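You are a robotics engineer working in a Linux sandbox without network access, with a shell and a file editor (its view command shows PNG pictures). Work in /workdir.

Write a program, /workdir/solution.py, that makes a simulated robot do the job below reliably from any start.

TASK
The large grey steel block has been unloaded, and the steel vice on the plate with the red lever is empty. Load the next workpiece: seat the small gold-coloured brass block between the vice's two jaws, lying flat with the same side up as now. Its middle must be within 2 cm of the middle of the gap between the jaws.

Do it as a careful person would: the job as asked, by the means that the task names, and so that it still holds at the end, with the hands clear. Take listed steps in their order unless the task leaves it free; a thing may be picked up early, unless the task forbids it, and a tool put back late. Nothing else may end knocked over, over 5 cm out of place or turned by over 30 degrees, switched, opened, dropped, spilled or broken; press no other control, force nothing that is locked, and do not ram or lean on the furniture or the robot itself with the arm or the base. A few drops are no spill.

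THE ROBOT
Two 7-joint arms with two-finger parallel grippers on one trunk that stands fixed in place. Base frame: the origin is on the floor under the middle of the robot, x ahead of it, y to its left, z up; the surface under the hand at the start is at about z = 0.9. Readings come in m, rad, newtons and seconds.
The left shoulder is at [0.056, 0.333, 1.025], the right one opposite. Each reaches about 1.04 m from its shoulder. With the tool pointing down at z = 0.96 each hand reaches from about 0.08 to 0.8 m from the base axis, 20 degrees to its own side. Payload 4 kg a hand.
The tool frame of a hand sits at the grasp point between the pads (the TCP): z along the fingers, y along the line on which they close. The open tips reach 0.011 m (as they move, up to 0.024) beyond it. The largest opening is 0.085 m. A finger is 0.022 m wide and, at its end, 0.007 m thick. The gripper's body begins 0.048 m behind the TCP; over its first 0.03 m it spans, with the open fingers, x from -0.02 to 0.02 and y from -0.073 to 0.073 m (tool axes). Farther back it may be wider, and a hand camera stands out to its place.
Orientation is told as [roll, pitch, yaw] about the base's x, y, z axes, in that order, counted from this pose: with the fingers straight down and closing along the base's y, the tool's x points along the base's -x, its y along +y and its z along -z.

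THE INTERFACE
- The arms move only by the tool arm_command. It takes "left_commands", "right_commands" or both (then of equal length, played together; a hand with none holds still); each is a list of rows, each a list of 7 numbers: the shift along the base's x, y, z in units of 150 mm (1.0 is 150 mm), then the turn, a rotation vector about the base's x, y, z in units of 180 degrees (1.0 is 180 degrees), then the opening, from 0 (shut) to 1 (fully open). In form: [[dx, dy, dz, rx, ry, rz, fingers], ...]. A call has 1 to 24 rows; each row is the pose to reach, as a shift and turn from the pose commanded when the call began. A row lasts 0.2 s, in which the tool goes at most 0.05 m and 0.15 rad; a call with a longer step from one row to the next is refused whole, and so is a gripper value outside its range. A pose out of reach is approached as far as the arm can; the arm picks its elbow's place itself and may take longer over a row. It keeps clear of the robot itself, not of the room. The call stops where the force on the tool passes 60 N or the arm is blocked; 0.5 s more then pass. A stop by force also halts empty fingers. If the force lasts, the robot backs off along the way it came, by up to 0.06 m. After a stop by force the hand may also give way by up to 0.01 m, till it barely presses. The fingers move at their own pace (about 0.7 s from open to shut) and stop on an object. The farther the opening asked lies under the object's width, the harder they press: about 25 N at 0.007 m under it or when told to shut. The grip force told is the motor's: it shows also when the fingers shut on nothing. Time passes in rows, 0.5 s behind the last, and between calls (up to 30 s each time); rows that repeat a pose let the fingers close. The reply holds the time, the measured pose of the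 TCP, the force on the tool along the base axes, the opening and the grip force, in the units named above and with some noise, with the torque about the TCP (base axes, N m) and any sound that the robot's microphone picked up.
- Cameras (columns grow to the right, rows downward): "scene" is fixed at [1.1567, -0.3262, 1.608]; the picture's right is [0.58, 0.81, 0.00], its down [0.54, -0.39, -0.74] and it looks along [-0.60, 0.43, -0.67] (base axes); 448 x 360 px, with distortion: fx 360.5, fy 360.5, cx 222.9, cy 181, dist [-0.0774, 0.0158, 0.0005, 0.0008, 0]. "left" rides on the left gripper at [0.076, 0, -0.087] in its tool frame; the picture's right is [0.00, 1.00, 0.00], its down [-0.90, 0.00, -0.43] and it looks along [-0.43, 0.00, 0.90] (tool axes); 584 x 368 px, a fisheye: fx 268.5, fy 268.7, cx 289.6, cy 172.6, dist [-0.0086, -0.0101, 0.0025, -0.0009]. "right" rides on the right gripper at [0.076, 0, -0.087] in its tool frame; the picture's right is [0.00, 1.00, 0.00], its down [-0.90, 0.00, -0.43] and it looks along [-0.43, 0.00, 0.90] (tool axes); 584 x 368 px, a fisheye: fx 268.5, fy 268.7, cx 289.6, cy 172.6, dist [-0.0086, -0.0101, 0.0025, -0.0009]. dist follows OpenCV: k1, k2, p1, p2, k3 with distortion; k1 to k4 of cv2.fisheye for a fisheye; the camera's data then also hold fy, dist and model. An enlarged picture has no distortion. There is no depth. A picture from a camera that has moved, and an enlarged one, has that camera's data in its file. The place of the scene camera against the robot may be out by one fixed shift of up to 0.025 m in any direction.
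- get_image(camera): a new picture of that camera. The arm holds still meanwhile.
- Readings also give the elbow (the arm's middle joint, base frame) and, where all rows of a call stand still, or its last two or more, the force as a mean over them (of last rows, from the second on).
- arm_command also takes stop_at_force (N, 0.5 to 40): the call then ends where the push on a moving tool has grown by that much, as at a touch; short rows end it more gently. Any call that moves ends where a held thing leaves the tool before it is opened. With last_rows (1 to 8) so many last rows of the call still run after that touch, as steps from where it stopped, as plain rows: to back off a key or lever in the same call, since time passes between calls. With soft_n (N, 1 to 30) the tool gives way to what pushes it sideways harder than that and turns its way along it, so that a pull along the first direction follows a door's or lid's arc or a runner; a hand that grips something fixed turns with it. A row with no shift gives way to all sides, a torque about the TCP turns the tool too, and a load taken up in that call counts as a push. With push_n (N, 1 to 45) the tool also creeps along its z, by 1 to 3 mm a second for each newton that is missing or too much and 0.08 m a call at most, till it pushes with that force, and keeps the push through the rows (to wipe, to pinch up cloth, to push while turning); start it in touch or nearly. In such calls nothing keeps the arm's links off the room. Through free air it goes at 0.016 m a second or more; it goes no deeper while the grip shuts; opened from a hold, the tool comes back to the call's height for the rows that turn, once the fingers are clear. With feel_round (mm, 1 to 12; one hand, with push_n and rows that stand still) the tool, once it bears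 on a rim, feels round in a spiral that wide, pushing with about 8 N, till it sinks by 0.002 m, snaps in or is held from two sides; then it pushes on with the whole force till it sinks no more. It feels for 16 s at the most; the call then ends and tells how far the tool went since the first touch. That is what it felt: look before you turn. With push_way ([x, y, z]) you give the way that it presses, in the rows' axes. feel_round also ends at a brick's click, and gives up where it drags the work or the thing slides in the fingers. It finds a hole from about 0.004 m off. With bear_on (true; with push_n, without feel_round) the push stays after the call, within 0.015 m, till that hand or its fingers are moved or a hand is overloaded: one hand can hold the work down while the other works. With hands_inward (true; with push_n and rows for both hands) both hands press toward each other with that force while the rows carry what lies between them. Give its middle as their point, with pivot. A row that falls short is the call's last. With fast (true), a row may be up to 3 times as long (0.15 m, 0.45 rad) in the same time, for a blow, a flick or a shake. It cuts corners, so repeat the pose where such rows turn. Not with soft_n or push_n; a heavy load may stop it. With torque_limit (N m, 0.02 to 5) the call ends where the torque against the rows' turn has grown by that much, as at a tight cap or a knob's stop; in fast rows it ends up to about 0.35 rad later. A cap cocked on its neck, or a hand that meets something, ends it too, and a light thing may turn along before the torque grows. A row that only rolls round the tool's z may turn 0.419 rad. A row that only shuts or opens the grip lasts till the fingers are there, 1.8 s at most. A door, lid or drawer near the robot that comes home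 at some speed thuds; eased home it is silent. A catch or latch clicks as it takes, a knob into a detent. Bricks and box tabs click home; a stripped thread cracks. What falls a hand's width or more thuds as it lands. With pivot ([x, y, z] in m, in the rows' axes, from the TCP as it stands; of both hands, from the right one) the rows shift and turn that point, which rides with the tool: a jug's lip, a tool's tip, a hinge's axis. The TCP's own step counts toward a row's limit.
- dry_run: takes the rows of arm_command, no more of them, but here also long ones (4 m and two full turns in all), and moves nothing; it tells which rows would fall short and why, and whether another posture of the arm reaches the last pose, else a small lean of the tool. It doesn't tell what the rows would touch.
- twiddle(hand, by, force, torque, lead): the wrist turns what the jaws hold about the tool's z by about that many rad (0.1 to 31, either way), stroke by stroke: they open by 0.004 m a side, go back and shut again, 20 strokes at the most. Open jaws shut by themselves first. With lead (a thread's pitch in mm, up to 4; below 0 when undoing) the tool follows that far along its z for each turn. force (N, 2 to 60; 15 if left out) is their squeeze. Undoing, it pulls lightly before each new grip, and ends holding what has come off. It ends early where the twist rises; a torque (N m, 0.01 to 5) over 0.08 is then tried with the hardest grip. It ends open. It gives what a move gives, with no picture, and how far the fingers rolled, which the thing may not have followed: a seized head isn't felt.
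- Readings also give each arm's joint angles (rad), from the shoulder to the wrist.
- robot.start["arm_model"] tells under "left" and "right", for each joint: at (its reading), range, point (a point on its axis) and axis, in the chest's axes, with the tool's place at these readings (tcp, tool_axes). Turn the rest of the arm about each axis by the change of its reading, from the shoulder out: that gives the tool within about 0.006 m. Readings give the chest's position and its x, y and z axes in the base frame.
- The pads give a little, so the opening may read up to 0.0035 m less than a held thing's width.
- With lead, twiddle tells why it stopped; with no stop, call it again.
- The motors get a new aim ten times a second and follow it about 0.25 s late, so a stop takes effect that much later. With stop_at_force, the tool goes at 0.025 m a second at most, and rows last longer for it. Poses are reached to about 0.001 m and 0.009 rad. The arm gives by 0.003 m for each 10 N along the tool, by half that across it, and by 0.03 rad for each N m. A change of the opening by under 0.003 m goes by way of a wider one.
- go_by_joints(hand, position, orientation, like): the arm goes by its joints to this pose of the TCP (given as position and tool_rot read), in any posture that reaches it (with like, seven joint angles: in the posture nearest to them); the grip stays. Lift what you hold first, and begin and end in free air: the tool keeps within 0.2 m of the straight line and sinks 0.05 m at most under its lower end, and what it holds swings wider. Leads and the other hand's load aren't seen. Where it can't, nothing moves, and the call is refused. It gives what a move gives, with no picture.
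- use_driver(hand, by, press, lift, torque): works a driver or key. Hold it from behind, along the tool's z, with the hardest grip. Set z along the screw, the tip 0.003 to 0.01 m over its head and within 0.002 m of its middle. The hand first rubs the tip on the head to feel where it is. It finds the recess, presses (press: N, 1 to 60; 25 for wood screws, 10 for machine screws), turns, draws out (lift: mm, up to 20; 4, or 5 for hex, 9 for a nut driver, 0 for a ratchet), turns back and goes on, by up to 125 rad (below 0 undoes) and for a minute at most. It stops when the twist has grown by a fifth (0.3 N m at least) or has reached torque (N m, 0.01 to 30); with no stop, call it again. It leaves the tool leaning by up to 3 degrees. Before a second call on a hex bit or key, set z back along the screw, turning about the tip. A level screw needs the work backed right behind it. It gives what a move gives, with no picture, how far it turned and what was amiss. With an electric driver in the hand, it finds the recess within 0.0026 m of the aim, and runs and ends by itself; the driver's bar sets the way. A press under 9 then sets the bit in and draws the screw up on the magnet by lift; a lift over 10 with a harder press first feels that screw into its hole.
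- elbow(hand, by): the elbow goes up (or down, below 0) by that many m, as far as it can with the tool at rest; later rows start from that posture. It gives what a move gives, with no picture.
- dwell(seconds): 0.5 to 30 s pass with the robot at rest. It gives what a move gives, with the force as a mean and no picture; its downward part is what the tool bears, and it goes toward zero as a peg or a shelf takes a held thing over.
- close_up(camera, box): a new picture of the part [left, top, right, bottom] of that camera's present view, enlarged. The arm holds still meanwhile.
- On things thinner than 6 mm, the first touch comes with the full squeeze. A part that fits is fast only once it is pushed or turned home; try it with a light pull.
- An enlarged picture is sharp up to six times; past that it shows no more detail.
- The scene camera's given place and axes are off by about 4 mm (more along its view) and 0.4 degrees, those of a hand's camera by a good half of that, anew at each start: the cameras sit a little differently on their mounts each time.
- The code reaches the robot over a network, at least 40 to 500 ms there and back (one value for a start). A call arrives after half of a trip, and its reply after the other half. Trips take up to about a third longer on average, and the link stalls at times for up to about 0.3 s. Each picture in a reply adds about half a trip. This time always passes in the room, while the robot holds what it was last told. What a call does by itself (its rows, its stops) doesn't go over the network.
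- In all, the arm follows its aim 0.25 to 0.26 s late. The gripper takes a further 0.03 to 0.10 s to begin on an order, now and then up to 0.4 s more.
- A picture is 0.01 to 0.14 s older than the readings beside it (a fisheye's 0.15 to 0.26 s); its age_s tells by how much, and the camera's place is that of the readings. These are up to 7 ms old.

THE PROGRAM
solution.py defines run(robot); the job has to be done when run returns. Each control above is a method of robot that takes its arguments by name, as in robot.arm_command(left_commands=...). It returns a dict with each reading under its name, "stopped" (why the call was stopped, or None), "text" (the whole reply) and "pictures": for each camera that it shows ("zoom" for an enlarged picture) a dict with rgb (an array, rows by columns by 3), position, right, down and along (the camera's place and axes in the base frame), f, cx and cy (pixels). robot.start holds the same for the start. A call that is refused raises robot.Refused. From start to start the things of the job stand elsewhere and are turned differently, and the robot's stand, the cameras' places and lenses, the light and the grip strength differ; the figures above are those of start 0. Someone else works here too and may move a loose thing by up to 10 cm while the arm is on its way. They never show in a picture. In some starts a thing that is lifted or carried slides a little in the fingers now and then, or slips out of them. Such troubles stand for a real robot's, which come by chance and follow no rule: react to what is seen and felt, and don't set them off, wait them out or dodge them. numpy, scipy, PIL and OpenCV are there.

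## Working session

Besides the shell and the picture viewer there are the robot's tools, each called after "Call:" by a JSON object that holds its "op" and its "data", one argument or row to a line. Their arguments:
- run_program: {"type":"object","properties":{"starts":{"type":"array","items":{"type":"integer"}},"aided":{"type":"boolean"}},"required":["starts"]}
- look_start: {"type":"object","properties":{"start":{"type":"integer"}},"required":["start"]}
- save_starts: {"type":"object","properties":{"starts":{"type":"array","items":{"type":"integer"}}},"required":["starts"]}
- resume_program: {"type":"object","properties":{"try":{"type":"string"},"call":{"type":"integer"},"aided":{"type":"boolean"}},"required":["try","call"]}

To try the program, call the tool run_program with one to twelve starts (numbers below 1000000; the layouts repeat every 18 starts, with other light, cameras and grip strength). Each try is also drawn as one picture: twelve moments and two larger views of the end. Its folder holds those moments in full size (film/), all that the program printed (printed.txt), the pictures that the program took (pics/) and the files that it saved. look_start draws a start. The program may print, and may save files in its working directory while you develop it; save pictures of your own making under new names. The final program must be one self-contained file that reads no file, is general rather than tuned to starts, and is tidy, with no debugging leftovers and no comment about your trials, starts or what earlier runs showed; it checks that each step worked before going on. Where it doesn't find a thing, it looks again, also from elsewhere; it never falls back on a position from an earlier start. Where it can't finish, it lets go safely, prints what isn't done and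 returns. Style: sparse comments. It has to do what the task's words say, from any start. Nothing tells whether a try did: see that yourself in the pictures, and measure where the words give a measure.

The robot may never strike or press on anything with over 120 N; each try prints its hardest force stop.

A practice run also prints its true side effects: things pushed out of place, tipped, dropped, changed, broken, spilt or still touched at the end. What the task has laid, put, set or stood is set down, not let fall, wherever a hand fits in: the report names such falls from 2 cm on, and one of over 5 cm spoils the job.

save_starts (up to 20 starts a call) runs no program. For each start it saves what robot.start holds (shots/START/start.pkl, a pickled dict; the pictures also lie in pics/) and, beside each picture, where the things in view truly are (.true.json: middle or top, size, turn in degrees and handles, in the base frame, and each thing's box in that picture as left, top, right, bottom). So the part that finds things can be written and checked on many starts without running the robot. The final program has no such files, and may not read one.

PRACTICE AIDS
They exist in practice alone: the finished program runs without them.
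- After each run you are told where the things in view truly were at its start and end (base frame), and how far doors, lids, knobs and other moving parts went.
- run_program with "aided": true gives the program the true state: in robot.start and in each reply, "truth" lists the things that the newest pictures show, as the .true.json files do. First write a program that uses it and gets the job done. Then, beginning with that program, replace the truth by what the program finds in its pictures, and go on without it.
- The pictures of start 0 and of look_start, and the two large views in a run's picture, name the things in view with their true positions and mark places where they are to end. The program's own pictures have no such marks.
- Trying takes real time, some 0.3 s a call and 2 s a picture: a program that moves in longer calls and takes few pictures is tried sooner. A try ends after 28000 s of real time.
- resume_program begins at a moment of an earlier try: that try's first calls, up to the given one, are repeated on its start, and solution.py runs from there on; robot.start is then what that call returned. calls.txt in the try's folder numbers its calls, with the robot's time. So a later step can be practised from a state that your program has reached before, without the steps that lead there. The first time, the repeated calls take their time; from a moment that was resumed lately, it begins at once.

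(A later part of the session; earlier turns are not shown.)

Call:
{"op": "run_program", "data": {
  "starts": [100,102,103,104,108],
  "aided": true
}}

```text
start 100: the program ran to its end; ended at 178 s after 67 calls; force stops 0; side effects: none; picture: runs/023_start100/film.png
truly, at the start (base frame, m): brass blank middle [0.273, -0.073, 0.915], turned -132.0 degrees; vice jaws top [0.9, 0.0, 1.012], turned -109.0 degrees; red T-handle vice wrench middle [0.549, -0.129, 0.912], turned -85.0 degrees; swarf tin middle [0.54, -0.248, 0.925], turned -90.0 degrees; swarf curl middle [0.533, -0.251, 0.909], turned -93.0 degrees; large grey steel block middle [0.33, 0.3, 0.983], turned -90.0 degrees; swarf curl middle [0.547, -0.248, 0.909], turned -87.0 degrees; swarf curl middle [0.56, -0.251, 0.909], turned -81.0 degrees; paint brush middle [0.53, -0.438, 0.908], turned -82.0 degrees; aluminium blank middle [0.71, -0.368, 0.92], turned -86.0 degrees; blue shop rag middle [0.572, 0.368, 0.901]
truly, at the end (base frame, m): brass blank middle [0.901, 0.0, 1.027], turned 163.0 degrees; vice jaws top [0.9, 0.0, 1.012], turned -109.0 degrees; front vice jaw middle [0.86, 0.014, 0.996], slid to 0.0004 (shut -0.012, open 0.022); brass vice spindle middle [0.897, 0.001, 0.969], turned to -65.0 degrees (shut -3960.0, open 2160.0); steel centring vice middle [0.9, 0.0, 0.945], turned -109.0 degrees; back vice jaw middle [0.94, -0.014, 0.996], slid to 0.0004 (shut -0.012, open 0.022); red plate lock lever middle [0.831, -0.126, 0.923], turned to 0.0 degrees (shut 0.0, open 60.0); red T-handle vice wrench middle [0.549, -0.129, 0.912], turned -85.0 degrees; blue shop rag middle [0.572, 0.368, 0.901]; swarf curl middle [0.56, -0.251, 0.909], turned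 -81.0 degrees; swarf tin middle [0.54, -0.248, 0.925], turned -90.0 degrees; swarf curl middle [0.547, -0.248, 0.909], turned -87.0 degrees; swarf curl middle [0.533, -0.251, 0.909], turned -93.0 degrees; paint brush middle [0.53, -0.438, 0.908], turned -82.0 degrees
truly, parts that move: front vice jaw slides from -12 (shut) to 22 (open) mm: 0.4 at the start, 0.4 to 0.4 on the way, 0.4 at the end; brass vice spindle turns from -3960 (shut) to 2160 (open) degrees: -65 at the start, -65 to -65 on the way, -65 at the end; back vice jaw slides from -12 (shut) to 22 (open) mm: 0.4 at the start, 0.4 to 0.4 on the way, 0.4 at the end; red plate lock lever turns from 0 (shut) to 60 (open) degrees: 0 at the start, 0 to 0 on the way, 0 at the end
EXPERIMENT yaw 29.999999999999996
PLAN [-115.  -18. -113.] 30.0 cost 0.85 stage
PLAN [-170.   81. -113.] 15.0 cost 0.16 direct
INSPECT [0.65 0.17 0.05] [-16.9   0.2   0.2]
The brass block is seated between the jaws.

start 102: the program ran to its end; ended at 159 s after 68 calls; force stops 0; side effects: none; picture: runs/023_start102/film.png
truly, at the start (base frame, m): brass blank middle [0.364, -0.083, 0.915], turned 137.0 degrees; vice jaws top [0.9, 0.0, 1.012], turned -109.0 degrees; large grey steel block middle [0.33, 0.3, 0.983], turned -90.0 degrees; red T-handle vice wrench middle [0.549, -0.17, 0.912], turned -85.0 degrees; swarf tin middle [0.54, -0.289, 0.925], turned -90.0 degrees; paint brush middle [0.53, -0.479, 0.908], turned -82.0 degrees; aluminium blank middle [0.71, -0.409, 0.92], turned -86.0 degrees; blue shop rag middle [0.572, 0.368, 0.901]
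truly, at the end (base frame, m): brass blank middle [0.899, -0.001, 1.027], turned 163.0 degrees; vice jaws top [0.9, 0.0, 1.012], turned -109.0 degrees; front vice jaw middle [0.86, 0.014, 0.996], slid to 0.0004 (shut -0.012, open 0.022); brass vice spindle middle [0.897, 0.001, 0.969], turned to -65.0 degrees (shut -3960.0, open 2160.0); steel centring vice middle [0.9, 0.0, 0.945], turned -109.0 degrees; back vice jaw middle [0.94, -0.014, 0.996], slid to 0.0004 (shut -0.012, open 0.022); red plate lock lever middle [0.831, -0.126, 0.923], turned to 0.0 degrees (shut 0.0, open 60.0); red T-handle vice wrench middle [0.549, -0.17, 0.912], turned -85.0 degrees; blue shop rag middle [0.572, 0.368, 0.901]; paint brush middle [0.53, -0.479, 0.908], turned -82.0 degrees; swarf curl middle [0.56, -0.292, 0.909], turned -81.0 degrees; swarf tin middle [0.54, -0.289, 0.925], turned -90.0 degrees; swarf curl middle [0.547, -0.289, 0.909], turned -87.0 degrees; swarf curl middle [0.533, -0.292, 0.909], turned -93.0 degrees
truly, parts that move: front vice jaw slides from -12 (shut) to 22 (open) mm: 0.4 at the start, 0.4 to 0.4 on the way, 0.4 at the end; brass vice spindle turns from -3960 (shut) to 2160 (open) degrees: -65 at the start, -65 to -65 on the way, -65 at the end; back vice jaw slides from -12 (shut) to 22 (open) mm: 0.4 at the start, 0.4 to 0.4 on the way, 0.4 at the end; red plate lock lever turns from 0 (shut) to 60 (open) degrees: 0 at the start, 0 to 0 on the way, 0 at the end
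EXPERIMENT yaw 29.999999999999996
PLAN [-115.  -22. -110.] 30.0 cost 0.89 stage
PLAN [-169.   -1. -111.] -180.0 cost 0.35 direct
INSPECT [-0.94 -1.41  0.73] [-16.9   0.6   0.1]
The brass block is seated between the jaws.

start 103: the program ran to its end; ended at 165 s after 69 calls; force stops 0; side effects: none; picture: runs/023_start103/film.png
truly, at the start (base frame, m): brass blank middle [0.562, 0.078, 0.915], turned -112.0 degrees; vice jaws top [0.95, 0.0, 1.012], turned -109.0 degrees; large grey steel block middle [0.38, 0.3, 0.983], turned -90.0 degrees; red T-handle vice wrench middle [0.599, -0.108, 0.912], turned -85.0 degrees; swarf tin middle [0.59, -0.227, 0.925], turned -90.0 degrees
truly, at the end (base frame, m): brass blank middle [0.951, -0.001, 1.027], turned -18.0 degrees; vice jaws top [0.95, 0.0, 1.012], turned -109.0 degrees; front vice jaw middle [0.91, 0.014, 0.996], slid to 0.0004 (shut -0.012, open 0.022); brass vice spindle middle [0.947, 0.001, 0.969], turned to -65.0 degrees (shut -3960.0, open 2160.0); steel centring vice middle [0.95, 0.0, 0.945], turned -109.0 degrees; back vice jaw middle [0.99, -0.014, 0.996], slid to 0.0004 (shut -0.012, open 0.022); red plate lock lever middle [0.881, -0.126, 0.923], turned to 0.0 degrees (shut 0.0, open 60.0); red T-handle vice wrench middle [0.599, -0.108, 0.912], turned -85.0 degrees; swarf curl middle [0.61, -0.23, 0.909], turned -81.0 degrees; swarf tin middle [0.59, -0.227, 0.925], turned -90.0 degrees; swarf curl middle [0.597, -0.227, 0.909], turned -87.0 degrees; blue shop rag middle [0.622, 0.368, 0.901]; aluminium blank middle [0.76, -0.347, 0.92], turned -86.0 degrees
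truly, parts that move: front vice jaw slides from -12 (shut) to 22 (open) mm: 0.4 at the start, 0.4 to 0.4 on the way, 0.4 at the end; brass vice spindle turns from -3960 (shut) to 2160 (open) degrees: -65 at the start, -65 to -65 on the way, -65 at the end; red plate lock lever turns from 0 (shut) to 60 (open) degrees: 0 at the start, 0 to 0 on the way, 0 at the end; back vice jaw slides from -12 (shut) to 22 (open) mm: 0.4 at the start, 0.4 to 0.4 on the way, 0.4 at the end
EXPERIMENT yaw -45.0
PLAN [-116.  -20. -114.] 135.0 cost 2.17 stage
PLAN [-171.   -1. -112.] -166.0 cost 0.13 direct
INSPECT [ 1.24 -0.03  0.03] [-17.7  -0.1   1. ]
The brass block is seated between the jaws.

start 104: the program ran to its end; ended at 172 s after 72 calls; force stops 0; side effects: none; picture: runs/023_start104/film.png
truly, at the start (base frame, m): brass blank middle [0.312, 0.186, 0.915], turned 8.0 degrees; vice jaws top [0.9, 0.05, 1.012], turned -109.0 degrees; swarf tin middle [0.54, -0.164, 0.925], turned -90.0 degrees; swarf curl middle [0.533, -0.167, 0.909], turned -93.0 degrees; swarf curl middle [0.547, -0.164, 0.909], turned -87.0 degrees; red T-handle vice wrench middle [0.549, -0.045, 0.912], turned -85.0 degrees; swarf curl middle [0.56, -0.167, 0.909], turned -81.0 degrees; large grey steel block middle [0.33, 0.35, 0.983], turned -90.0 degrees; paint brush middle [0.53, -0.354, 0.908], turned -82.0 degrees; aluminium blank middle [0.71, -0.284, 0.92], turned -86.0 degrees; aluminium blank middle [0.7, -0.404, 0.92], turned -96.0 degrees
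truly, at the end (base frame, m): brass blank middle [0.9, 0.049, 1.027], turned -17.0 degrees; vice jaws top [0.9, 0.05, 1.012], turned -109.0 degrees; front vice jaw middle [0.86, 0.064, 0.996], slid to 0.0004 (shut -0.012, open 0.022); brass vice spindle middle [0.897, 0.051, 0.969], turned to -65.0 degrees (shut -3960.0, open 2160.0); steel centring vice middle [0.9, 0.05, 0.945], turned -109.0 degrees; back vice jaw middle [0.94, 0.036, 0.996], slid to 0.0004 (shut -0.012, open 0.022); red plate lock lever middle [0.831, -0.076, 0.923], turned to 0.0 degrees (shut 0.0, open 60.0); red T-handle vice wrench middle [0.549, -0.045, 0.912], turned -85.0 degrees; swarf curl middle [0.56, -0.167, 0.909], turned -81.0 degrees; swarf tin middle [0.54, -0.164, 0.925], turned -90.0 degrees; swarf curl middle [0.547, -0.164, 0.909], turned -87.0 degrees; swarf curl middle [0.533, -0.167, 0.909], turned -93.0 degrees; blue shop rag middle [0.572, 0.418, 0.901]; aluminium blank middle [0.71, -0.284, 0.92], turned -86.0 degrees
truly, parts that move: front vice jaw slides from -12 (shut) to 22 (open) mm: 0.4 at the start, 0.4 to 0.4 on the way, 0.4 at the end; brass vice spindle turns from -3960 (shut) to 2160 (open) degrees: -65 at the start, -65 to -65 on the way, -65 at the end; red plate lock lever turns from 0 (shut) to 60 (open) degrees: 0 at the start, 0 to 0 on the way, 0 at the end; back vice jaw slides from -12 (shut) to 22 (open) mm: 0.4 at the start, 0.4 to 0.4 on the way, 0.4 at the end
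EXPERIMENT yaw 29.999999999999996
PLAN [-118.  -22. -112.] 30.0 cost 1.00 stage
PLAN [-170.   80. -112.] 29.0 cost 0.39 direct
INSPECT [-0.3  -0.61  0.89] [-16.9   0.8  -0.1]
The brass block is seated between the jaws.

start 108: the program ran to its end; ended at 935 s after 326 calls; force stops 0; side effects: blank was dropped, not set down; picture: runs/023_start108/film.png
truly, at the start (base frame, m): brass blank middle [0.365, 0.137, 0.915], turned -39.0 degrees; vice jaws top [0.95, 0.05, 1.012], turned -109.0 degrees; large grey steel block middle [0.38, 0.35, 0.983], turned -90.0 degrees; red T-handle vice wrench middle [0.599, -0.053, 0.912], turned -85.0 degrees; swarf curl middle [0.57, -0.172, 0.909], turned -99.0 degrees; swarf tin middle [0.59, -0.172, 0.925], turned -90.0 degrees; swarf curl middle [0.583, -0.175, 0.909], turned -93.0 degrees; blue shop rag middle [0.622, 0.418, 0.901]; paint brush middle [0.58, -0.362, 0.908], turned -82.0 degrees
truly, at the end (base frame, m): brass blank middle [0.796, 0.102, 0.915], turned 163.0 degrees; vice jaws top [0.95, 0.05, 1.012], turned -109.0 degrees; front vice jaw middle [0.91, 0.064, 0.996], slid to 0.0004 (shut -0.012, open 0.022); brass vice spindle middle [0.947, 0.051, 0.969], turned to -65.0 degrees (shut -3960.0, open 2160.0); steel centring vice middle [0.95, 0.05, 0.945], turned -109.0 degrees; back vice jaw middle [0.99, 0.036, 0.996], slid to 0.0004 (shut -0.012, open 0.022); red plate lock lever middle [0.881, -0.076, 0.923], turned to 0.0 degrees (shut 0.0, open 60.0); red T-handle vice wrench middle [0.599, -0.053, 0.912], turned -85.0 degrees; swarf curl middle [0.61, -0.175, 0.909], turned -81.0 degrees; swarf curl middle [0.597, -0.172, 0.909], turned -87.0 degrees; swarf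 tin middle [0.59, -0.172, 0.925], turned -90.0 degrees; swarf curl middle [0.583, -0.175, 0.909], turned -93.0 degrees; swarf curl middle [0.57, -0.172, 0.909], turned -99.0 degrees; blue shop rag middle [0.622, 0.418, 0.901]; aluminium blank middle [0.76, -0.292, 0.92], turned -86.0 degrees
truly, parts that move: front vice jaw slides from -12 (shut) to 22 (open) mm: 0.4 at the start, 0.4 to 0.4 on the way, 0.4 at the end; brass vice spindle turns from -3960 (shut) to 2160 (open) degrees: -65 at the start, -65 to -65 on the way, -65 at the end; red plate lock lever turns from 0 (shut) to 60 (open) degrees: 0 at the start, 0 to 0 on the way, 0 at the end; back vice jaw slides from -12 (shut) to 22 (open) mm: 0.4 at the start, 0.4 to 0.4 on the way, 0.4 at the end
he arm was blocked (upper arm on something outside); the c
TEXT 41 the left upper arm leant on something, up to 48 N
TEXT 42 the left upper arm leant on something, up to 25 N
PLAN [-130.   -2. -114.] 147.0 cost 0.50 stage
PLAN [-169.    3. -114.] 166.0 cost 0.10 direct
STOP 63 ['load'] stopped in row 8 (left hand): the held thing left the tool; the commanded pose is now the 
PLAN [-160.    3. -115.] -178.0 cost 0.16 direct
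LIKENESS 0.49
PLAN [-160.    4. -115.] -179.0 cost 0.16 direct
LIKENESS 0.49
PLAN [-159.    8. -115.] -180.0 cost 0.16 direct
LIKENESS 0.52
STOP 94 ['load'] stopped in row 9 (left hand): the held thing left the tool; the commanded pose is now the 
PLAN [-154.   -4.  -99.] 172.0 cost 1.09 stage
PLAN [-339.  -55. -100.] 121.0 cost 1.09 stage
PLAN [-351.  -40. -100.] 121.0 cost 1.07 stage
PLAN [-355.  -26. -117.] 120.0 cost 0.26 stage
PLAN [-178.    1. -115.] 178.0 cost 0.21 direct
LIKENESS 0.04
PLAN [-174.    3. -116.] 176.0 cost 1.14 stage
STOP 153 ['fetch'] stopped in row 12 (left hand): the held thing left the tool; the commanded pose is now the
PLAN [-311.  -40. -115.] 169.0 cost 1.14 stage
PLAN [-349.  -38. -117.] 150.0 cost 1.15 stage
PLAN [-366.  -61. -118.] 150.0 cost 0.26 stage
PLAN [-169.    2. -115.] 180.0 cost 0.10 direct
LIKENESS 0.02
PLAN [-168.    2. -113.] 180.0 cost 1.14 stage
STOP 203 ['fetch'] stopped in row 10 (left hand): the held thing left the tool; the commanded pose is now the
PLAN [-256.  -23. -115.] 12.0 cost 1.14 stage
PLAN [-342.  -40. -115.] 152.0 cost 1.24 stage
PLAN [-340.  -33. -104.] 151.0 cost 1.09 stage
PLAN [-351.  -38. -105.] -150.0 cost 1.08 stage
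PLAN [-344.  -42. -104.] -150.0 cost 1.34 stage
PLAN [-351.  -27. -116.] 30.0 cost 0.26 stage
PLAN [-170.    2. -115.] -180.0 cost 0.10 direct
LIKENESS 0.39
STOP 278 ['load'] stopped in row 7 (left hand): the held thing left the tool; the commanded pose is now the 
PLAN [-161.    2. -116.] -178.0 cost 0.10 direct
LIKENESS 0.40
PLAN [-161.    5. -115.] -180.0 cost 0.10 direct
LIKENESS 0.40
TEXT 299 heard: thud
PLAN [-178.   -1. -113.] 177.0 cost 0.21 direct
LIKENESS 0.38
TEXT 312 heard: thud
STOP 312 ['load'] stopped in row 9 (left hand): the held thing left the tool; the commanded pose is now the 
PLAN [-147.   -0. -112.] -177.0 cost 0.60 direct
LIKENESS 0.42
STOP 323 ['load'] stopped in row 8 (left hand): the held thing left the tool; the commanded pose is now the 
Not done: the brass block is not seated in the vice (it did not stay seated in any attempt).
```

```bash
cd /workdir/dev; head -8 ../runs/023_start108/printed.txt; cut -c1-230 ../runs/023_start108/log.txt | grep -v "= fit_brass" | grep -v -e oriented -e "> spot" -e "> plan" -e "< travel" -e "let_go" -e "< put_down" -e "< fetch" | sed -n '22,150p'
```

```text
STOP 21 ['fetch'] stopped in row 20 (left hand): the held thing left the tool; the commanded pose is now the
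EXPERIMENT yaw -45.0
TEXT 40 the left upper arm leant on something, up to 37 N
STOP 40 ['fetch'] stopped in row 12 (left hand): the arm was blocked (upper arm on something outside); the c
TEXT 41 the left upper arm leant on something, up to 48 N
TEXT 42 the left upper arm leant on something, up to 25 N
PLAN [-130.   -2. -114.] 147.0 cost 0.50 stage
PLAN [-169.    3. -114.] 166.0 cost 0.10 direct
    #12 PIC zoom [0.365, 0.137, 0.915] -39.0 0
  < sight_gap True [0.9538 0.0502 1.012  5.9464 0.     0.    ] shift [-0.0001 -0.      0.0001] tilt 63
  #13 t=39.4 arm 9 [0.9396 0.0542 1.0487] [0.005 1.094 2.842] q [ 0.269  0.955 -0.084  0.869  0.192  0.229 -0.134] F [0.1, 0.1, -0.3] w 0.0854 
  > sight_gap 0.001
    #14 PIC zoom [0.365, 0.137, 0.915] -39.0 0
  < sight_gap True [0.9534 0.0502 1.012  5.9501 0.     0.    ] shift [-0.0003 -0.      0.0006] tilt 63
< measure_vice None 
> fetch [0.3687 0.1389 0.9127 2.4917 0.     0.    ]
  < plan Plan(cost=np.float64(0.7702509354869365), pick=array([ 0.3674,  0.1399,  0.9267, -0.6499,  0.4189]), put=array([ 0.7912,  0.1064,  0.9267, -0.3331,  0.4189]), width=np.float64(0.05)) 
  > travel [ 0.3674  0.1399  0.9867 -0.6499  0.4189] 0.07400000000000001
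    #15 t=45.5 arm 10 [0.7891 0.1065 1.0942] [-0.012  1.103  2.828] q [ 0.295  0.529  0.003  1.555  0.178 -0.047 -0.171] F [0.1, 0.5, -0.1] w 0.0854 
    #16 t=49.9 arm 17 [0.3676 0.1397 0.9877] [0.004 0.424 2.498] q [-0.311 -0.059 -0.75   2.203 -0.232  0.578  0.365] F [0.2, -1.0, 0.0] w 0.0745 
    #17 PIC left [0.365, 0.137, 0.915] -39.0 0
  < spot [0.3692 0.1363 0.9154 2.4525 0.     0.    ] 
  > take [ 0.3679  0.1372  0.9267 -0.6891  0.4189] 0.05
    #18 t=56.5 arm 17 [0.3684 0.1377 0.9269] [0.003 0.416 2.452] q [-0.19   0.12  -0.723  2.321  0.014  0.321  0.164] F [-0.6, 0.6, -0.2] w 0.0745 
    #19 t=58.7 arm 1 [0.3682 0.1373 0.9271] [0.002 0.416 2.454] q [-0.18   0.119 -0.716  2.321  0.024  0.321  0.15 ] F [0.0, 2.8, 1.8] w 0.0498 
  < take True 
  #20 t=60.9 arm 6 [0.3675 0.1373 0.944 ] [0.002 0.416 2.452] q [-0.244  0.068 -0.757  2.288 -0.077  0.396  0.253] F [0.9, 0.7, -7.9] w 0.0498 
  #21 t=65.8 arm 21 [0.7826 0.108  0.9451] [-0.005  0.419  2.8  ] q [ 0.161  0.902 -0.34   0.899  0.319  0.96  -0.106] F [-0.2, 0.1, 0.1] w 0.0002 stopped in row 20 (left hand): the held thing left the tool; the commanded pose is 
  > put_down
      #22 t=67.8 arm 1 [0.7826 0.1085 0.9445] [-0.003  0.417  2.8  ] q [ 0.159  0.904 -0.34   0.899  0.318  0.96  -0.106] F [-0.3, -0.4, 0.2] w 0.0853 
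      #23 t=69.4 arm 3 [0.7822 0.1087 1.0033] [-0.003  0.416  2.8  ] q [ 0.173  0.876 -0.347  0.761  0.298  1.121 -0.075] F [-0.2, -0.2, 0.0] w 0.0853 
      #24 PIC left [0.688, 0.123, 0.915] -8.0 0
    < spot [ 0.69    0.1248  0.9115 -0.1537  0.      0.    ] 
> fetch [ 0.69    0.1248  0.9115 -0.1537  0.      0.    ]
  < plan Plan(cost=np.float64(0.20547887464050577), pick=array([ 0.6768,  0.1269,  0.9265, -0.1537,  0.6283]), put=array([ 0.7801,  0.1102,  0.9265, -0.3331,  0.6283]), width=np.float64(0.05)) 
  > travel [ 0.6768  0.1269  0.9865 -0.1537  0.6283] 0.07400000000000001
    #25 t=77.8 arm 8 [0.6769 0.1264 0.9881] [0.003 0.63  2.988] q [ 0.298  0.497 -0.119  1.602  0.435  0.463 -0.564] F [-0.5, 0.3, -0.1] w 0.0745 
    #26 PIC left [0.688, 0.123, 0.915] -8.0 0
  < spot [ 0.6908  0.1248  0.9124 -0.1462  0.      0.    ] 
  > take [ 0.6776  0.1268  0.9265 -0.1462  0.6283] 0.05
    #27 t=84.4 arm 17 [0.6784 0.1267 0.9257] [-0.005  0.635  2.991] q [ 0.391  0.579  0.012  1.688  0.503  0.288 -0.675] F [0.4, -0.3, 0.0] w 0.0745 
    #28 t=86.5 arm 1 [0.6785 0.1272 0.9264] [-0.003  0.63   2.99 ] q [ 0.379  0.579 -0.003  1.682  0.497  0.298 -0.663] F [-0.4, -1.4, -0.1] w 0.0501 
  < take True 
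  #29 t=88.7 arm 6 [0.677  0.1271 0.9437] [-0.005  0.628  2.99 ] q [ 0.36   0.552 -0.035  1.663  0.48   0.347 -0.637] F [-0.9, 1.1, -6.6] w 0.0501 
  #30 t=91.5 arm 9 [0.7816 0.1093 0.9472] [0.004 0.628 2.819] q [ 0.099  0.789 -0.363  1.244  0.447  0.539 -0.267] F [2.0, -0.3, 0.1] w 0.0501 
  > put_down
      #31 t=93.6 arm 19 [0.7803 0.1102 0.9472] [0.004 0.623 2.819] q [ 0.099  0.787 -0.365  1.244  0.443  0.546 -0.265] F [0.6, -0.2, -2.2] w 0.0501 stopped in row 5 (left hand): the force on the tool changed by as much as was ask
      #32 t=95.9 arm 1 [0.7803 0.1107 0.9476] [0.004 0.621 2.819] q [ 0.098  0.789 -0.365  1.241  0.442  0.552 -0.262] F [0.4, 0.5, -1.0] w 0.0741 
      #33 t=97.6 arm 3 [0.7793 0.1094 1.0073] [0.002 0.632 2.817] q [ 0.091  0.731 -0.4    1.161  0.407  0.677 -0.222] F [-0.2, -0.7, 0.9] w 0.0741 
      #34 PIC left [0.772, 0.113, 0.915] -17.0 0
    < spot [0.7761 0.1137 0.912  2.8516 0.     0.    ] 
> fetch [0.7761 0.1137 0.912  2.8516 0.     0.    ]
  < plan Plan(cost=np.float64(0.518691272921874), pick=array([ 0.7727,  0.1147,  0.9223, -0.29  ,  1.0996]), put=None, width=np.float64(0.05)) 
  > travel [ 0.7612  0.1182  0.9861 -0.29    0.7   ] 0.07400000000000001
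    #35 t=102.8 arm 3 [0.7617 0.119  0.9869] [-0.005  0.697  2.848] q [ 0.084  0.675 -0.37   1.374  0.536  0.468 -0.403] F [0.3, -1.2, -0.5] w 0.0741 
    #36 PIC left [0.772, 0.113, 0.915] -17.0 0
  < spot [0.776  0.1138 0.9119 2.8525 0.     0.    ] 
  > take [ 0.7611  0.1183  0.9261 -0.2891  0.7   ] 0.05
    #37 t=110.3 arm 17 [0.7618 0.1179 0.9251] [0.002 0.703 2.852] q [ 0.143  0.737 -0.257  1.461  0.578  0.295 -0.482] F [0.4, -1.1, 1.3] w 0.0741 
    #38 t=112.5 arm 1 [0.7622 0.1171 0.9256] [0.003 0.703 2.85 ] q [ 0.138  0.737 -0.264  1.459  0.578  0.293 -0.476] F [-2.3, -1.2, 0.9] w 0.0499 
  < take True 
  #39 t=114.7 arm 6 [0.7606 0.1193 0.9436] [0.004 0.695 2.859] q [ 0.122  0.714 -0.295  1.436  0.559  0.354 -0.456] F [0.4, -0.1, -7.1] w 0.0499 
  #40 t=118.0 arm 14 [0.8265 0.0904 0.951 ] [-0.021  0.702  2.087] q [-0.162  1.18  -1.038  0.724  0.483  0.976  0.742] F [0.8, 0.2, 0.6] w 0.0504 stopped in row 12 (left hand): the arm was blocked (upper arm on something outside)
  TEXT the left upper arm leant on something, up to 37 N
  > put_down
      #41 t=119.7 arm 21 [0.826  0.0929 0.9514] [-0.014  0.696  2.092] q [-0.162  1.18  -1.037  0.716  0.48   0.988  0.745] F [-0.5, -0.4, -8.0] w 0.0504 stopped in row 3 (left hand): the force on the tool changed by as much as wa
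      TEXT the left upper arm leant on something, up to 48 N
      #42 t=121.8 arm 1 [0.8262 0.0929 0.9513] [-0.018  0.697  2.091] q [-0.162  1.178 -1.037  0.721  0.482  0.983  0.742] F [-0.4, -1.0, -0.1] w 0.0746 
      TEXT the left upper arm leant on something, up to 25 N
      #43 t=124.1 arm 3 [0.8262 0.0941 1.0115] [-0.009  0.707  2.096] q [-0.124  1.131 -1.042  0.583  0.449  1.124  0.749] F [-0.1, 0.0, 0.1] w 0.0746 
      #44 PIC left [0.826, 0.093, 0.915] -53.0 0
    < spot [0.8296 0.0905 0.9125 2.2313 0.     0.    ] 
> fetch [0.8296 0.0905 0.9125 2.2313 0.     0.    ]
  < plan Plan(cost=np.float64(0.49987425426762355), pick=array([ 0.8214,  0.101 ,  0.9265, -0.9103,  0.6283]), put=array([ 0.7816,  0.1132,  0.9265, -0.5831,  0.6283]), width=np.float64(0.05)) 
  > travel [ 0.8214  0.101   0.9865 -0.9103  0.6283] 0.07400000000000001
    #45 t=132.3 arm 6 [0.8213 0.0994 0.988 ] [-0.004  0.626  2.229] q [-0.112  1.086 -0.946  0.698  0.487  1.044  0.557] F [-0.4, 0.3, -0.6] w 0.0746 
    #46 PIC left [0.826, 0.093, 0.915] -53.0 0
  < spot [0.8293 0.0911 0.9121 2.23   0.     0.    ] 
  > take [ 0.8211  0.1017  0.9265 -0.9116  0.6283] 0.05
    #47 t=141.4 arm 17 [0.8216 0.1016 0.9274] [-0.004  0.626  2.229] q [-0.145  1.133 -0.92   0.817  0.496  0.904  0.559] F [0.3, -0.5, 0.6] w 0.0746 
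    #48 t=143.5 arm 1 [0.8212 0.1015 0.9272] [0.005 0.626 2.232] q [-0.145  1.136 -0.925  0.808  0.49   0.913  0.565] F [-0.8, -2.0, 0.1] w 0.0497 
  < take True 
  #49 t=145.7 arm 6 [0.821  0.1016 0.9434] [-0.005  0.625  2.227] q [-0.138  1.117 -0.922  0.789  0.487  0.941  0.562] F [0.4, -0.9, -6.8] w 0.0497 
  #50 t=148.3 arm 8 [0.7822 0.1139 0.9442] [0.007 0.63  2.561] q [-0.14   0.895 -0.724  1.199  0.555  0.618  0.028] F [-0.2, -0.2, -7.3] w 0.0497 
  > put_down
      #51 t=152.0 arm 17 [0.7827 0.114  0.9275] [0.    0.63  2.555] q [-0.131  0.911 -0.702  1.22   0.564  0.578  0.019] F [-0.4, 0.1, -3.8] w 0.0497 stopped in row 13 (left hand): the force on the tool changed by as much as was a
      #52 t=153.7 arm 1 [0.7828 0.1128 0.9283] [-0.002  0.63   2.553] q [-0.127  0.909 -0.7    1.22   0.565  0.578  0.017] F [-0.2, 0.5, -0.3] w 0.0734 
      #53 t=155.3 arm 3 [0.7836 0.1133 0.9877] [-0.002  0.63   2.555] q [-0.131  0.857 -0.744  1.126  0.517  0.719  0.061] F [-0.4, -1.5, 0.6] w 0.0734 
      #54 PIC left [0.791, 0.108, 0.915] -33.0 0
    < spot [0.7945 0.1082 0.913  2.5571 0.     0.    ] 
> fetch [0.7945 0.1082 0.913  2.5571 0.     0.    ]
  < plan Plan(cost=np.float64(0.09599998655319263), pick=array([ 0.7915,  0.1102,  0.9223, -0.5845,  1.0996]), put=None, width=np.float64(0.05)) 
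  > travel [ 0.7915  0.1102  0.9823 -0.5845  1.0996] 0.07400000000000001
    #55 t=161.5 arm 9 [0.7898 0.1105 0.9827] [-0.002  1.101  2.56 ] q [-0.218  0.813 -0.592  1.602  0.564 -0.204 -0.016] F [0.2, -0.6, -0.1] w 0.0734 
    #56 PIC left [0.791, 0.108, 0.915] -33.0 0
  < spot [0.7948 0.1078 0.9136 2.5602 0.     0.    ] 
  > take [ 0.7918  0.1098  0.9223 -0.5814  1.0996] 0.05
    #57 t=169.1 arm 17 [0.7912 0.109  0.9213] [-0.002  1.101  2.559] q [-0.159  0.902 -0.492  1.628  0.527 -0.344  0.033] F [-0.1, 0.2, 0.5] w 0.0734 
    #58 t=171.2 arm 1 [0.7916 0.1091 0.9217] [-0.002  1.1    2.559] q [-0.161  0.902 -0.494  1.627  0.531 -0.34   0.033] F [0.1, -0.4, -0.8] w 0.0511 
  < take True 
  > load [0.7948 0.1078 0.9136 2.5602 0.     0.    ]
    > sight_hold
      #59 PIC zoom [0.792, 0.109, 0.915] -34.0 0
    < sight_hold True off [-168.4641    3.7302 -112.3333] pitch -0.33 level 62.7
    > same_side_up
      = likeness 1.0
    < same_side_up True 
    #60 t=174.6 arm 6 [0.7912 0.1095 0.9399] [0.    1.1   2.561] q [-0.176  0.874 -0.52   1.623  0.538 -0.302  0.019] F [-0.5, 0.4, -7.0] w 0.0511 
    #61 t=177.3 arm 8 [0.8001 0.104  0.9398] [0.01  1.098 2.846] q [ 0.241  0.787 -0.073  1.662 -0.031 -0.403  0.075] F [-0.4, -0.5, -7.5] w 0.0511 
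    > sight_hold
      #62 PIC zoom [0.8, 0.104, 0.933] -18.0 0
    < sight_hold True off [-158.7107    2.5296  -94.9182] pitch -0.23 level 62.7
    #63 t=180.9 arm 9 [0.7966 0.1022 1.0406] [-0.002  1.115  2.836] q [ 0.264  0.62  -0.047  1.606 -0.058 -0.199  0.082] F [-0.4, -0.2, 0.3] w 0.0001 stopped in row 8 (left hand): the held thing left the tool; the commanded pose i
    > put_down
        #64 t=182.9 arm 1 [0.7967 0.1023 1.0407] [-0.002  1.115  2.836] q [ 0.264  0.62  -0.047  1.606 -0.058 -0.199  0.082] F [-0.4, -0.3, 0.1] w 0.0849 
        #65 PIC left [0.798, 0.105, 0.915] -18.0 0
      < spot [0.8029 0.1055 0.912  2.8389 0.     0.    ] 
  < load [0.8029 0.1055 0.912  2.8389 0.     0.    ] 
> fetch [0.8029 0.1055 0.912  2.8389 0.     0.    ]
  < plan Plan(cost=np.float64(0.16223999479293827), pick=array([ 0.7995,  0.1066,  0.9223, -0.3027,  1.0996]), put=None, width=np.float64(0.05)) 
  > travel [ 0.7995  0.1066  0.9823 -0.3027  1.0996] 0.07400000000000001
    #66 t=188.2 arm 6 [0.8    0.107  0.9824] [0.002 1.103 2.839] q [ 0.239  0.712 -0.072  1.644 -0.033 -0.316  0.079] F [-0.5, -0.1, 0.4] w 0.0742 
    #67 PIC left [0.798, 0.105, 0.915] -18.0 0
  < spot [0.8024 0.1056 0.9126 2.8394 0.     0.    ] 
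  > take [ 0.799   0.1067  0.9223 -0.3022  1.0996] 0.05
    #68 t=195.6 arm 17 [0.7979 0.1058 0.9227] [0.002 1.101 2.84 ] q [ 0.241  0.817 -0.072  1.679 -0.026 -0.456  0.077] F [1.2, 0.3, -0.4] w 0.0742 
    #69 t=197.7 arm 1 [0.7978 0.1055 0.9232] [0.002 1.101 2.84 ] q [ 0.243  0.817 -0.072  1.679 -0.028 -0.456  0.077] F [-0.2, 0.4, 0.5] w 0.0511 
  < take True 
  > load [0.8024 0.1056 0.9126 2.8394 0.     0.    ]
    > sight_hold
      #70 PIC zoom [0.798, 0.105, 0.915] -18.0 0
    < sight_hold True off [-161.788     3.0325 -112.5155] pitch -0.29 level 62.8
    > same_side_up
      = likeness 0.4861683
    < same_side_up True 
    #71 t=201.1 arm 6 [0.7983 0.1059 0.9432] [-0.004  1.101  2.836] q [ 0.244  0.78  -0.068  1.67  -0.031 -0.41   0.079] F [-0.8, -0.5, 2.5] w 0.0499 
    > put_down
```

View /workdir/runs/023_start108/film.png

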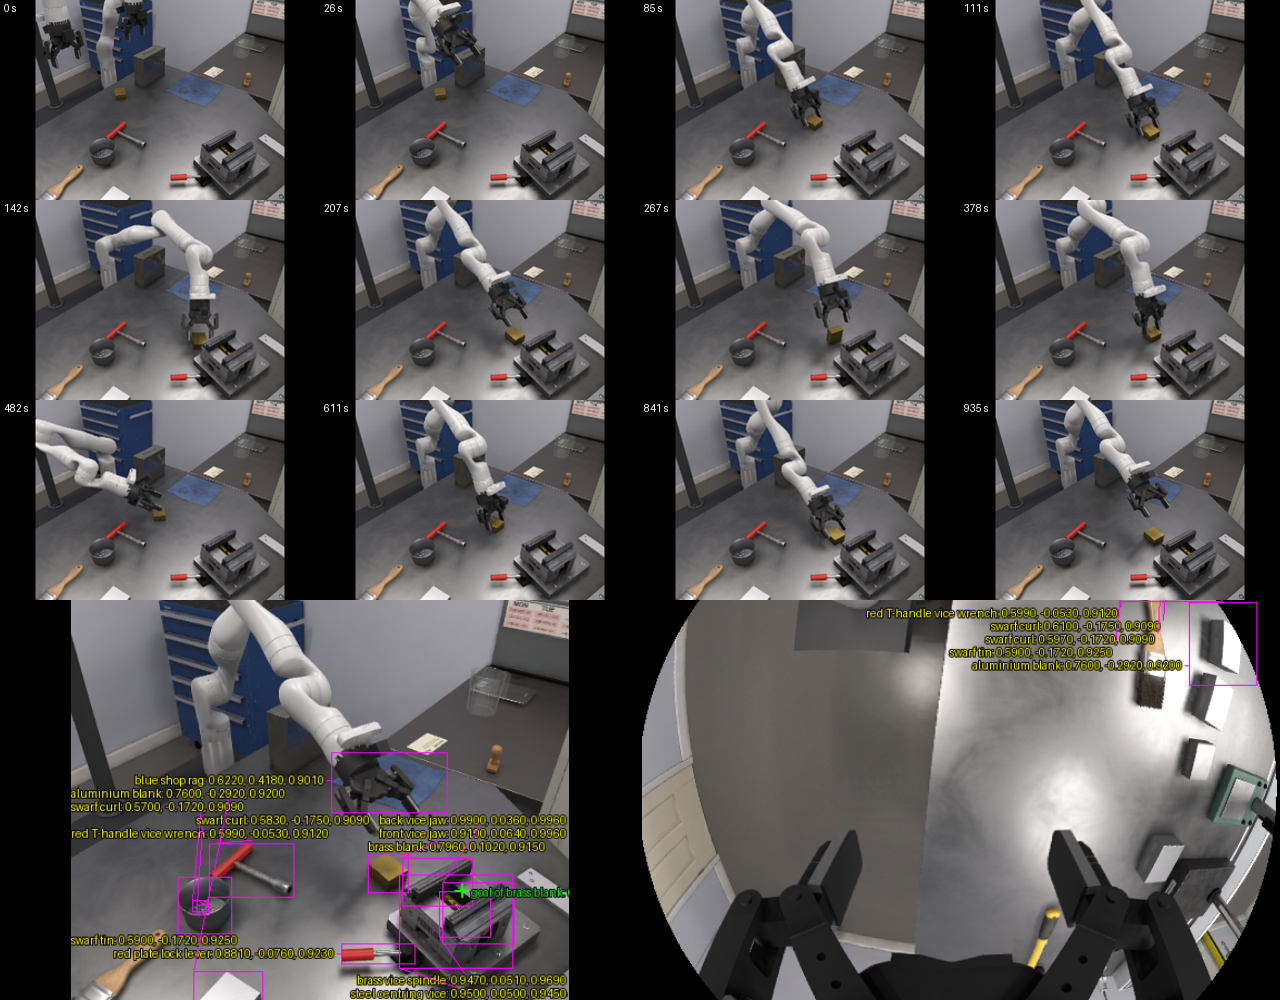

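```bash
cd /workdir/dev; grep -E "PIC left|likeness|< plan|left the tool|take False|sight_hold False" ../runs/023_start108/log.txt | sed -e 's/np.float64//g; s/array//g' | cut -c1-170 | sed -n '24,140p'; cat clear.py; cat swiv.py
```

```text
      = likeness 0.4861683
        #75 PIC left [0.799, 0.106, 0.915] -18.0 0
  < plan Plan(cost=(0.16223999479293827), pick=([ 0.8001,  0.1077,  0.9223, -0.3105,  1.0996]), put=None, width=(0.05)) 
    #77 PIC left [0.799, 0.106, 0.915] -18.0 0
      = likeness 0.49123734
        #85 PIC left [0.801, 0.109, 0.915] -19.0 0
  < plan Plan(cost=(0.16223999479293827), pick=([ 0.8023,  0.1105,  0.9223, -0.3277,  1.0996]), put=None, width=(0.05)) 
    #87 PIC left [0.801, 0.109, 0.915] -19.0 0
      = likeness 0.52074355
    #94 t=255.7 arm 9 [0.799  0.1013 1.0488] [-0.007  1.115  2.831] q [ 0.271  0.613 -0.04   1.587 -0.063 -0.173  0.086] F [0.4, 0.2, -0.7] w 0.0 stopped in row 9 (left h
        #96 PIC left [0.802, 0.096, 0.93] -27.0 90
  < plan Plan(cost=(1.085590151105014), pick=([ 0.8045,  0.0973,  0.9365, -0.4643,  0.6283]), put=([ 0.6091,  0.1292,  0.9365, -1.3803,  0.6283]), width=(0.05)) 
    #98 PIC left [0.802, 0.096, 0.93] -27.0 90
      #106 PIC left [0.613, 0.112, 0.93] -160.0 90
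  < plan Plan(cost=(1.085590151105014), pick=([0.614 , 0.1089, 0.9367, 0.2045, 0.4189]), put=([0.608 , 0.1266, 0.9367, 0.1905, 0.4189]), width=(0.03)) 
    #108 PIC left [0.613, 0.112, 0.93] -160.0 90
      #116 PIC left [0.607, 0.125, 0.93] -164.0 90
  < plan Plan(cost=(1.0712328962824373), pick=([ 0.6064,  0.1386,  0.9326, -1.3712,  1.0821]), put=([ 0.6064,  0.1386,  0.9267, -1.3712, -0.4887]), width=(0.05)) 
    #119 PIC left [0.607, 0.125, 0.93] -164.0 90
      #128 PIC left [0.608, 0.141, 0.916] 101.0 179
  < plan Plan(cost=(0.26246051003180615), pick=([ 0.6071,  0.1543,  0.9267, -1.3735,  0.4189]), put=([ 0.7808,  0.11  ,  0.9267, -0.3331,  0.4189]), width=(0.05)) 
    #130 PIC left [0.608, 0.141, 0.916] 101.0 179
      #138 PIC left [0.782, 0.109, 0.915] 158.0 180
  < plan Plan(cost=(0.20663722573997056), pick=([ 0.7821,  0.1111,  0.9223, -0.3704,  1.0996]), put=None, width=(0.05)) 
    #140 PIC left [0.782, 0.109, 0.915] 158.0 180
      = likeness 0.044553973
        #147 PIC left [0.784, 0.111, 0.915] 157.0 180
  < plan Plan(cost=(1.1419385946877403), pick=([ 0.7884,  0.1111,  0.9267, -0.3951,  0.4189]), put=([ 0.6085,  0.1281,  0.9267, -0.8567,  0.4189]), width=(0.05)) 
    #149 PIC left [0.784, 0.111, 0.915] 157.0 180
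  #153 t=433.5 arm 12 [0.6134 0.1264 0.9573] [-0.026  0.44   2.276] q [-0.047  0.543 -0.428  1.583  0.002  0.668  0.578] F [-0.2, -0.3, -0.6] w 0.0 stopped in row 12 (lef
      #156 PIC left [0.642, 0.115, 0.915] 150.0 180
  < plan Plan(cost=(1.1419385946877403), pick=([ 0.6446,  0.1148,  0.9267, -0.5219,  0.4189]), put=([ 0.6085,  0.1281,  0.9267, -0.8567,  0.4189]), width=(0.05)) 
    #158 PIC left [0.642, 0.115, 0.915] 150.0 180
      #166 PIC left [0.608, 0.129, 0.915] 132.0 180
  < plan Plan(cost=(1.1454718259436074), pick=([0.6103, 0.1273, 0.9226, 0.7216, 1.0821]), put=([ 0.6103,  0.1273,  0.9267,  0.7216, -0.4887]), width=(0.06)) 
    #169 PIC left [0.608, 0.129, 0.915] 132.0 180
      #178 PIC left [0.591, 0.112, 0.915] 131.0 180
  < plan Plan(cost=(0.2571928735488172), pick=([ 0.5796,  0.1215,  0.9267, -0.8533,  0.4189]), put=([ 0.7808,  0.11  ,  0.9267, -0.3331,  0.4189]), width=(0.05)) 
    #180 PIC left [0.591, 0.112, 0.915] 131.0 180
      #188 PIC left [0.791, 0.106, 0.915] 161.0 180
  < plan Plan(cost=(0.09599998655319263), pick=([ 0.791 ,  0.1083,  0.9223, -0.3357,  1.0996]), put=None, width=(0.05)) 
    #190 PIC left [0.791, 0.106, 0.915] 161.0 180
      = likeness 0.019291824
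        #197 PIC left [0.792, 0.107, 0.915] 161.0 180
  < plan Plan(cost=(1.1419385946877403), pick=([ 0.7934,  0.1081,  0.9265, -0.3396,  0.6283]), put=([ 0.608 ,  0.1287,  0.9265, -0.8567,  0.6283]), width=(0.05)) 
    #199 PIC left [0.792, 0.107, 0.915] 161.0 180
  #203 t=589.6 arm 12 [0.6289 0.1268 0.95  ] [-0.026  0.641  2.325] q [-0.262  0.585 -0.646  1.744  0.024  0.351  0.586] F [0.0, 1.1, -0.2] w 0.0 stopped in row 10 (left 
      #206 PIC left [0.699, 0.114, 0.915] 172.0 180
  < plan Plan(cost=(1.1419385946877403), pick=([ 0.702 ,  0.1129,  0.9267, -0.1269,  0.4189]), put=([ 0.6085,  0.1281,  0.9267, -0.8567,  0.4189]), width=(0.05)) 
    #208 PIC left [0.699, 0.114, 0.915] 172.0 180
      #216 PIC left [0.613, 0.125, 0.915] 133.0 180
  < plan Plan(cost=(1.2377150300496784), pick=([ 0.615 ,  0.1226,  0.9267,  0.7482, -0.4887]), put=([0.615 , 0.1226, 0.9226, 0.7482, 1.0821]), width=(0.06)) 
    #218 PIC left [0.613, 0.125, 0.915] 133.0 180
      #227 PIC left [0.62, 0.127, 0.925] 132.0 90
  < plan Plan(cost=(1.0862773235452305), pick=([ 0.6204,  0.1319,  0.9317, -0.8416,  0.4189]), put=([0.608 , 0.1266, 0.9317, 0.1905, 0.4189]), width=(0.03)) 
    #229 PIC left [0.62, 0.127, 0.925] 132.0 90
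      #237 PIC left [0.608, 0.126, 0.925] -169.0 90
  < plan Plan(cost=(1.0808830026861527), pick=([ 0.6072,  0.1401,  0.9276, -1.3726,  1.0821]), put=([ 0.6072,  0.1401,  0.9267, -1.3726, -0.4887]), width=(0.06)) 
    #240 PIC left [0.608, 0.126, 0.925] -169.0 90
      #247 PIC left [0.611, 0.127, 0.925] -170.0 90
  < plan Plan(cost=(1.3440311285486062), pick=([ 0.6124,  0.1347,  0.9276, -1.3887,  1.0821]), put=([ 0.6124,  0.1347,  0.9267, -1.3887, -0.4887]), width=(0.06)) 
    #250 PIC left [0.611, 0.127, 0.925] -170.0 90
      #259 PIC left [0.611, 0.139, 0.915] -170.0 0
  < plan Plan(cost=(0.2573136915419171), pick=([0.6007, 0.1369, 0.9267, 0.1833, 0.4189]), put=([ 0.7808,  0.11  ,  0.9267, -0.3331,  0.4189]), width=(0.05)) 
    #261 PIC left [0.611, 0.139, 0.915] -170.0 0
      #269 PIC left [0.791, 0.107, 0.915] 161.0 0
  < plan Plan(cost=(0.09599998655319263), pick=([ 0.7903,  0.1092,  0.9223, -0.3323,  1.0996]), put=None, width=(0.05)) 
    #271 PIC left [0.791, 0.107, 0.915] 161.0 0
      = likeness 0.38567588
    #278 t=816.6 arm 9 [0.7984 0.1013 1.0337] [0.016 1.121 2.855] q [ 0.29   0.632 -0.009  1.611  0.016 -0.222 -0.014] F [-0.1, 0.2, 1.9] w 0.0 stopped in row 7 (left han
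        #280 PIC left [0.797, 0.104, 0.915] 162.0 0
  < plan Plan(cost=(0.09599998655319263), pick=([ 0.7989,  0.1056,  0.9223, -0.3028,  1.0996]), put=None, width=(0.05)) 
    #282 PIC left [0.797, 0.104, 0.915] 162.0 0
      = likeness 0.39989752
        #290 PIC left [0.798, 0.107, 0.915] 161.0 0
  < plan Plan(cost=(0.09599998655319263), pick=([ 0.7995,  0.1089,  0.9223, -0.3266,  1.0996]), put=None, width=(0.05)) 
    #292 PIC left [0.798, 0.107, 0.915] 161.0 0
      = likeness 0.39656574
      < sight_hold False off [-160.5325   -0.0839   13.0248] pitch -1.72 level 62.8
          #301 PIC left [0.78, 0.107, 0.915] 158.0 0
          #303 PIC left [0.78, 0.107, 0.915] 158.0 0
  < plan Plan(cost=(0.2087038457042568), pick=([ 0.7811,  0.1089,  0.9223, -0.3799,  1.0996]), put=None, width=(0.05)) 
    #305 PIC left [0.78, 0.107, 0.915] 158.0 0
      = likeness 0.38326937
    #312 t=901.3 arm 9 [0.7987 0.1018 1.0482] [0.005 1.115 2.843] q [ 0.251  0.613 -0.066  1.59  -0.108 -0.176  0.136] F [-0.3, -0.4, -0.9] w 0.0 stopped in row 9 (left h
        #314 PIC left [0.811, 0.097, 0.915] 164.0 0
  < plan Plan(cost=(0.5999999949932098), pick=([ 0.8114,  0.0988,  0.9223, -0.2834,  1.0996]), put=None, width=(0.05)) 
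    #316 PIC left [0.811, 0.097, 0.915] 164.0 0
      = likeness 0.41595188
    #323 t=927.8 arm 9 [0.7971 0.1009 1.0457] [0.007 1.112 2.843] q [ 0.257  0.613 -0.061  1.593 -0.094 -0.178  0.12 ] F [-1.1, -0.2, -1.4] w 0.0 stopped in row 8 (left h
        #325 PIC left [0.796, 0.102, 0.915] 163.0 0
import re,sys,glob,pickle,os
exec(open('/workdir/dev/torque.py').read().split("if __name__")[0])
import json
def steel(start):
    T=json.load(open(f'/workdir/shots/{start%18}/pics/000_scene.true.json'))
    T=T['things'] if isinstance(T,dict) else T
    return np.array([t for t in T if t['name'].startswith('large')][0]['centre'])
for f in sorted(glob.glob(f'/workdir/runs/{sys.argv[1]}_*/log.txt')):
    c=steel(int(re.search(r'start(\d+)',f)[1])); best=(9,); low=9
    for l in open(f):
        m=re.search(r' q \[([^]]*)\]',l)
        if not m: continue
        q=np.array(m[1].split(),float); p,a,T=fk(q)
        if p[3][1]<-0.25 or q[0]==0: continue
        for name,A,B,r in (('upper',p[1],p[3],.068),('fore',p[3],p[5],.05),('hand',p[5],T-0.08*(T-p[5])/.31,.048)):
            P=A+np.linspace(0,1,30)[:,None]*(B-A)
            d=np.linalg.norm(np.maximum(abs(P-c)-[.0325,.089,.083],0),axis=1).min()-r
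            if d<best[0]: best=(round(d,3),name,T,q)
    print(f.split('/')[-2],*best)
import re,sys,glob,pickle,os
exec(open('/workdir/dev/torque.py').read().split("if __name__")[0])
def swivel(q):
    p,a,T=fk(q); S,E,W=p[1],p[3],p[5]
    o=(W-S)/np.linalg.norm(W-S); up=UP-o*o[2]; up/=np.linalg.norm(up); rt=np.cross(o,up)
    return np.degrees(np.arctan2((E-S)@rt,(E-S)@up)), np.hypot((E-S)@rt,(E-S)@up)
if __name__=='__main__':
  for f in sorted(glob.glob(f'/workdir/runs/{sys.argv[1]}_*/log.txt')):
    out=[]; last=None
    for l in open(f):
        m=re.search(r' q \[([^]]*)\]',l)
        if m:
            last=np.array(m[1].split(),float)
            if ' elb ' in l: out.append('E')
            if ' go_ ' in l: out.append('G')
        m=re.search(r'[>] (take|seat|lower|put_down)',l)
        if m and last is not None: out.append('%s:%.0f/%.1f,%.1f'%(m[1][0],swivel(last)[0],last[4],last[5]))
    print(f.split('/')[-2],*out)
```

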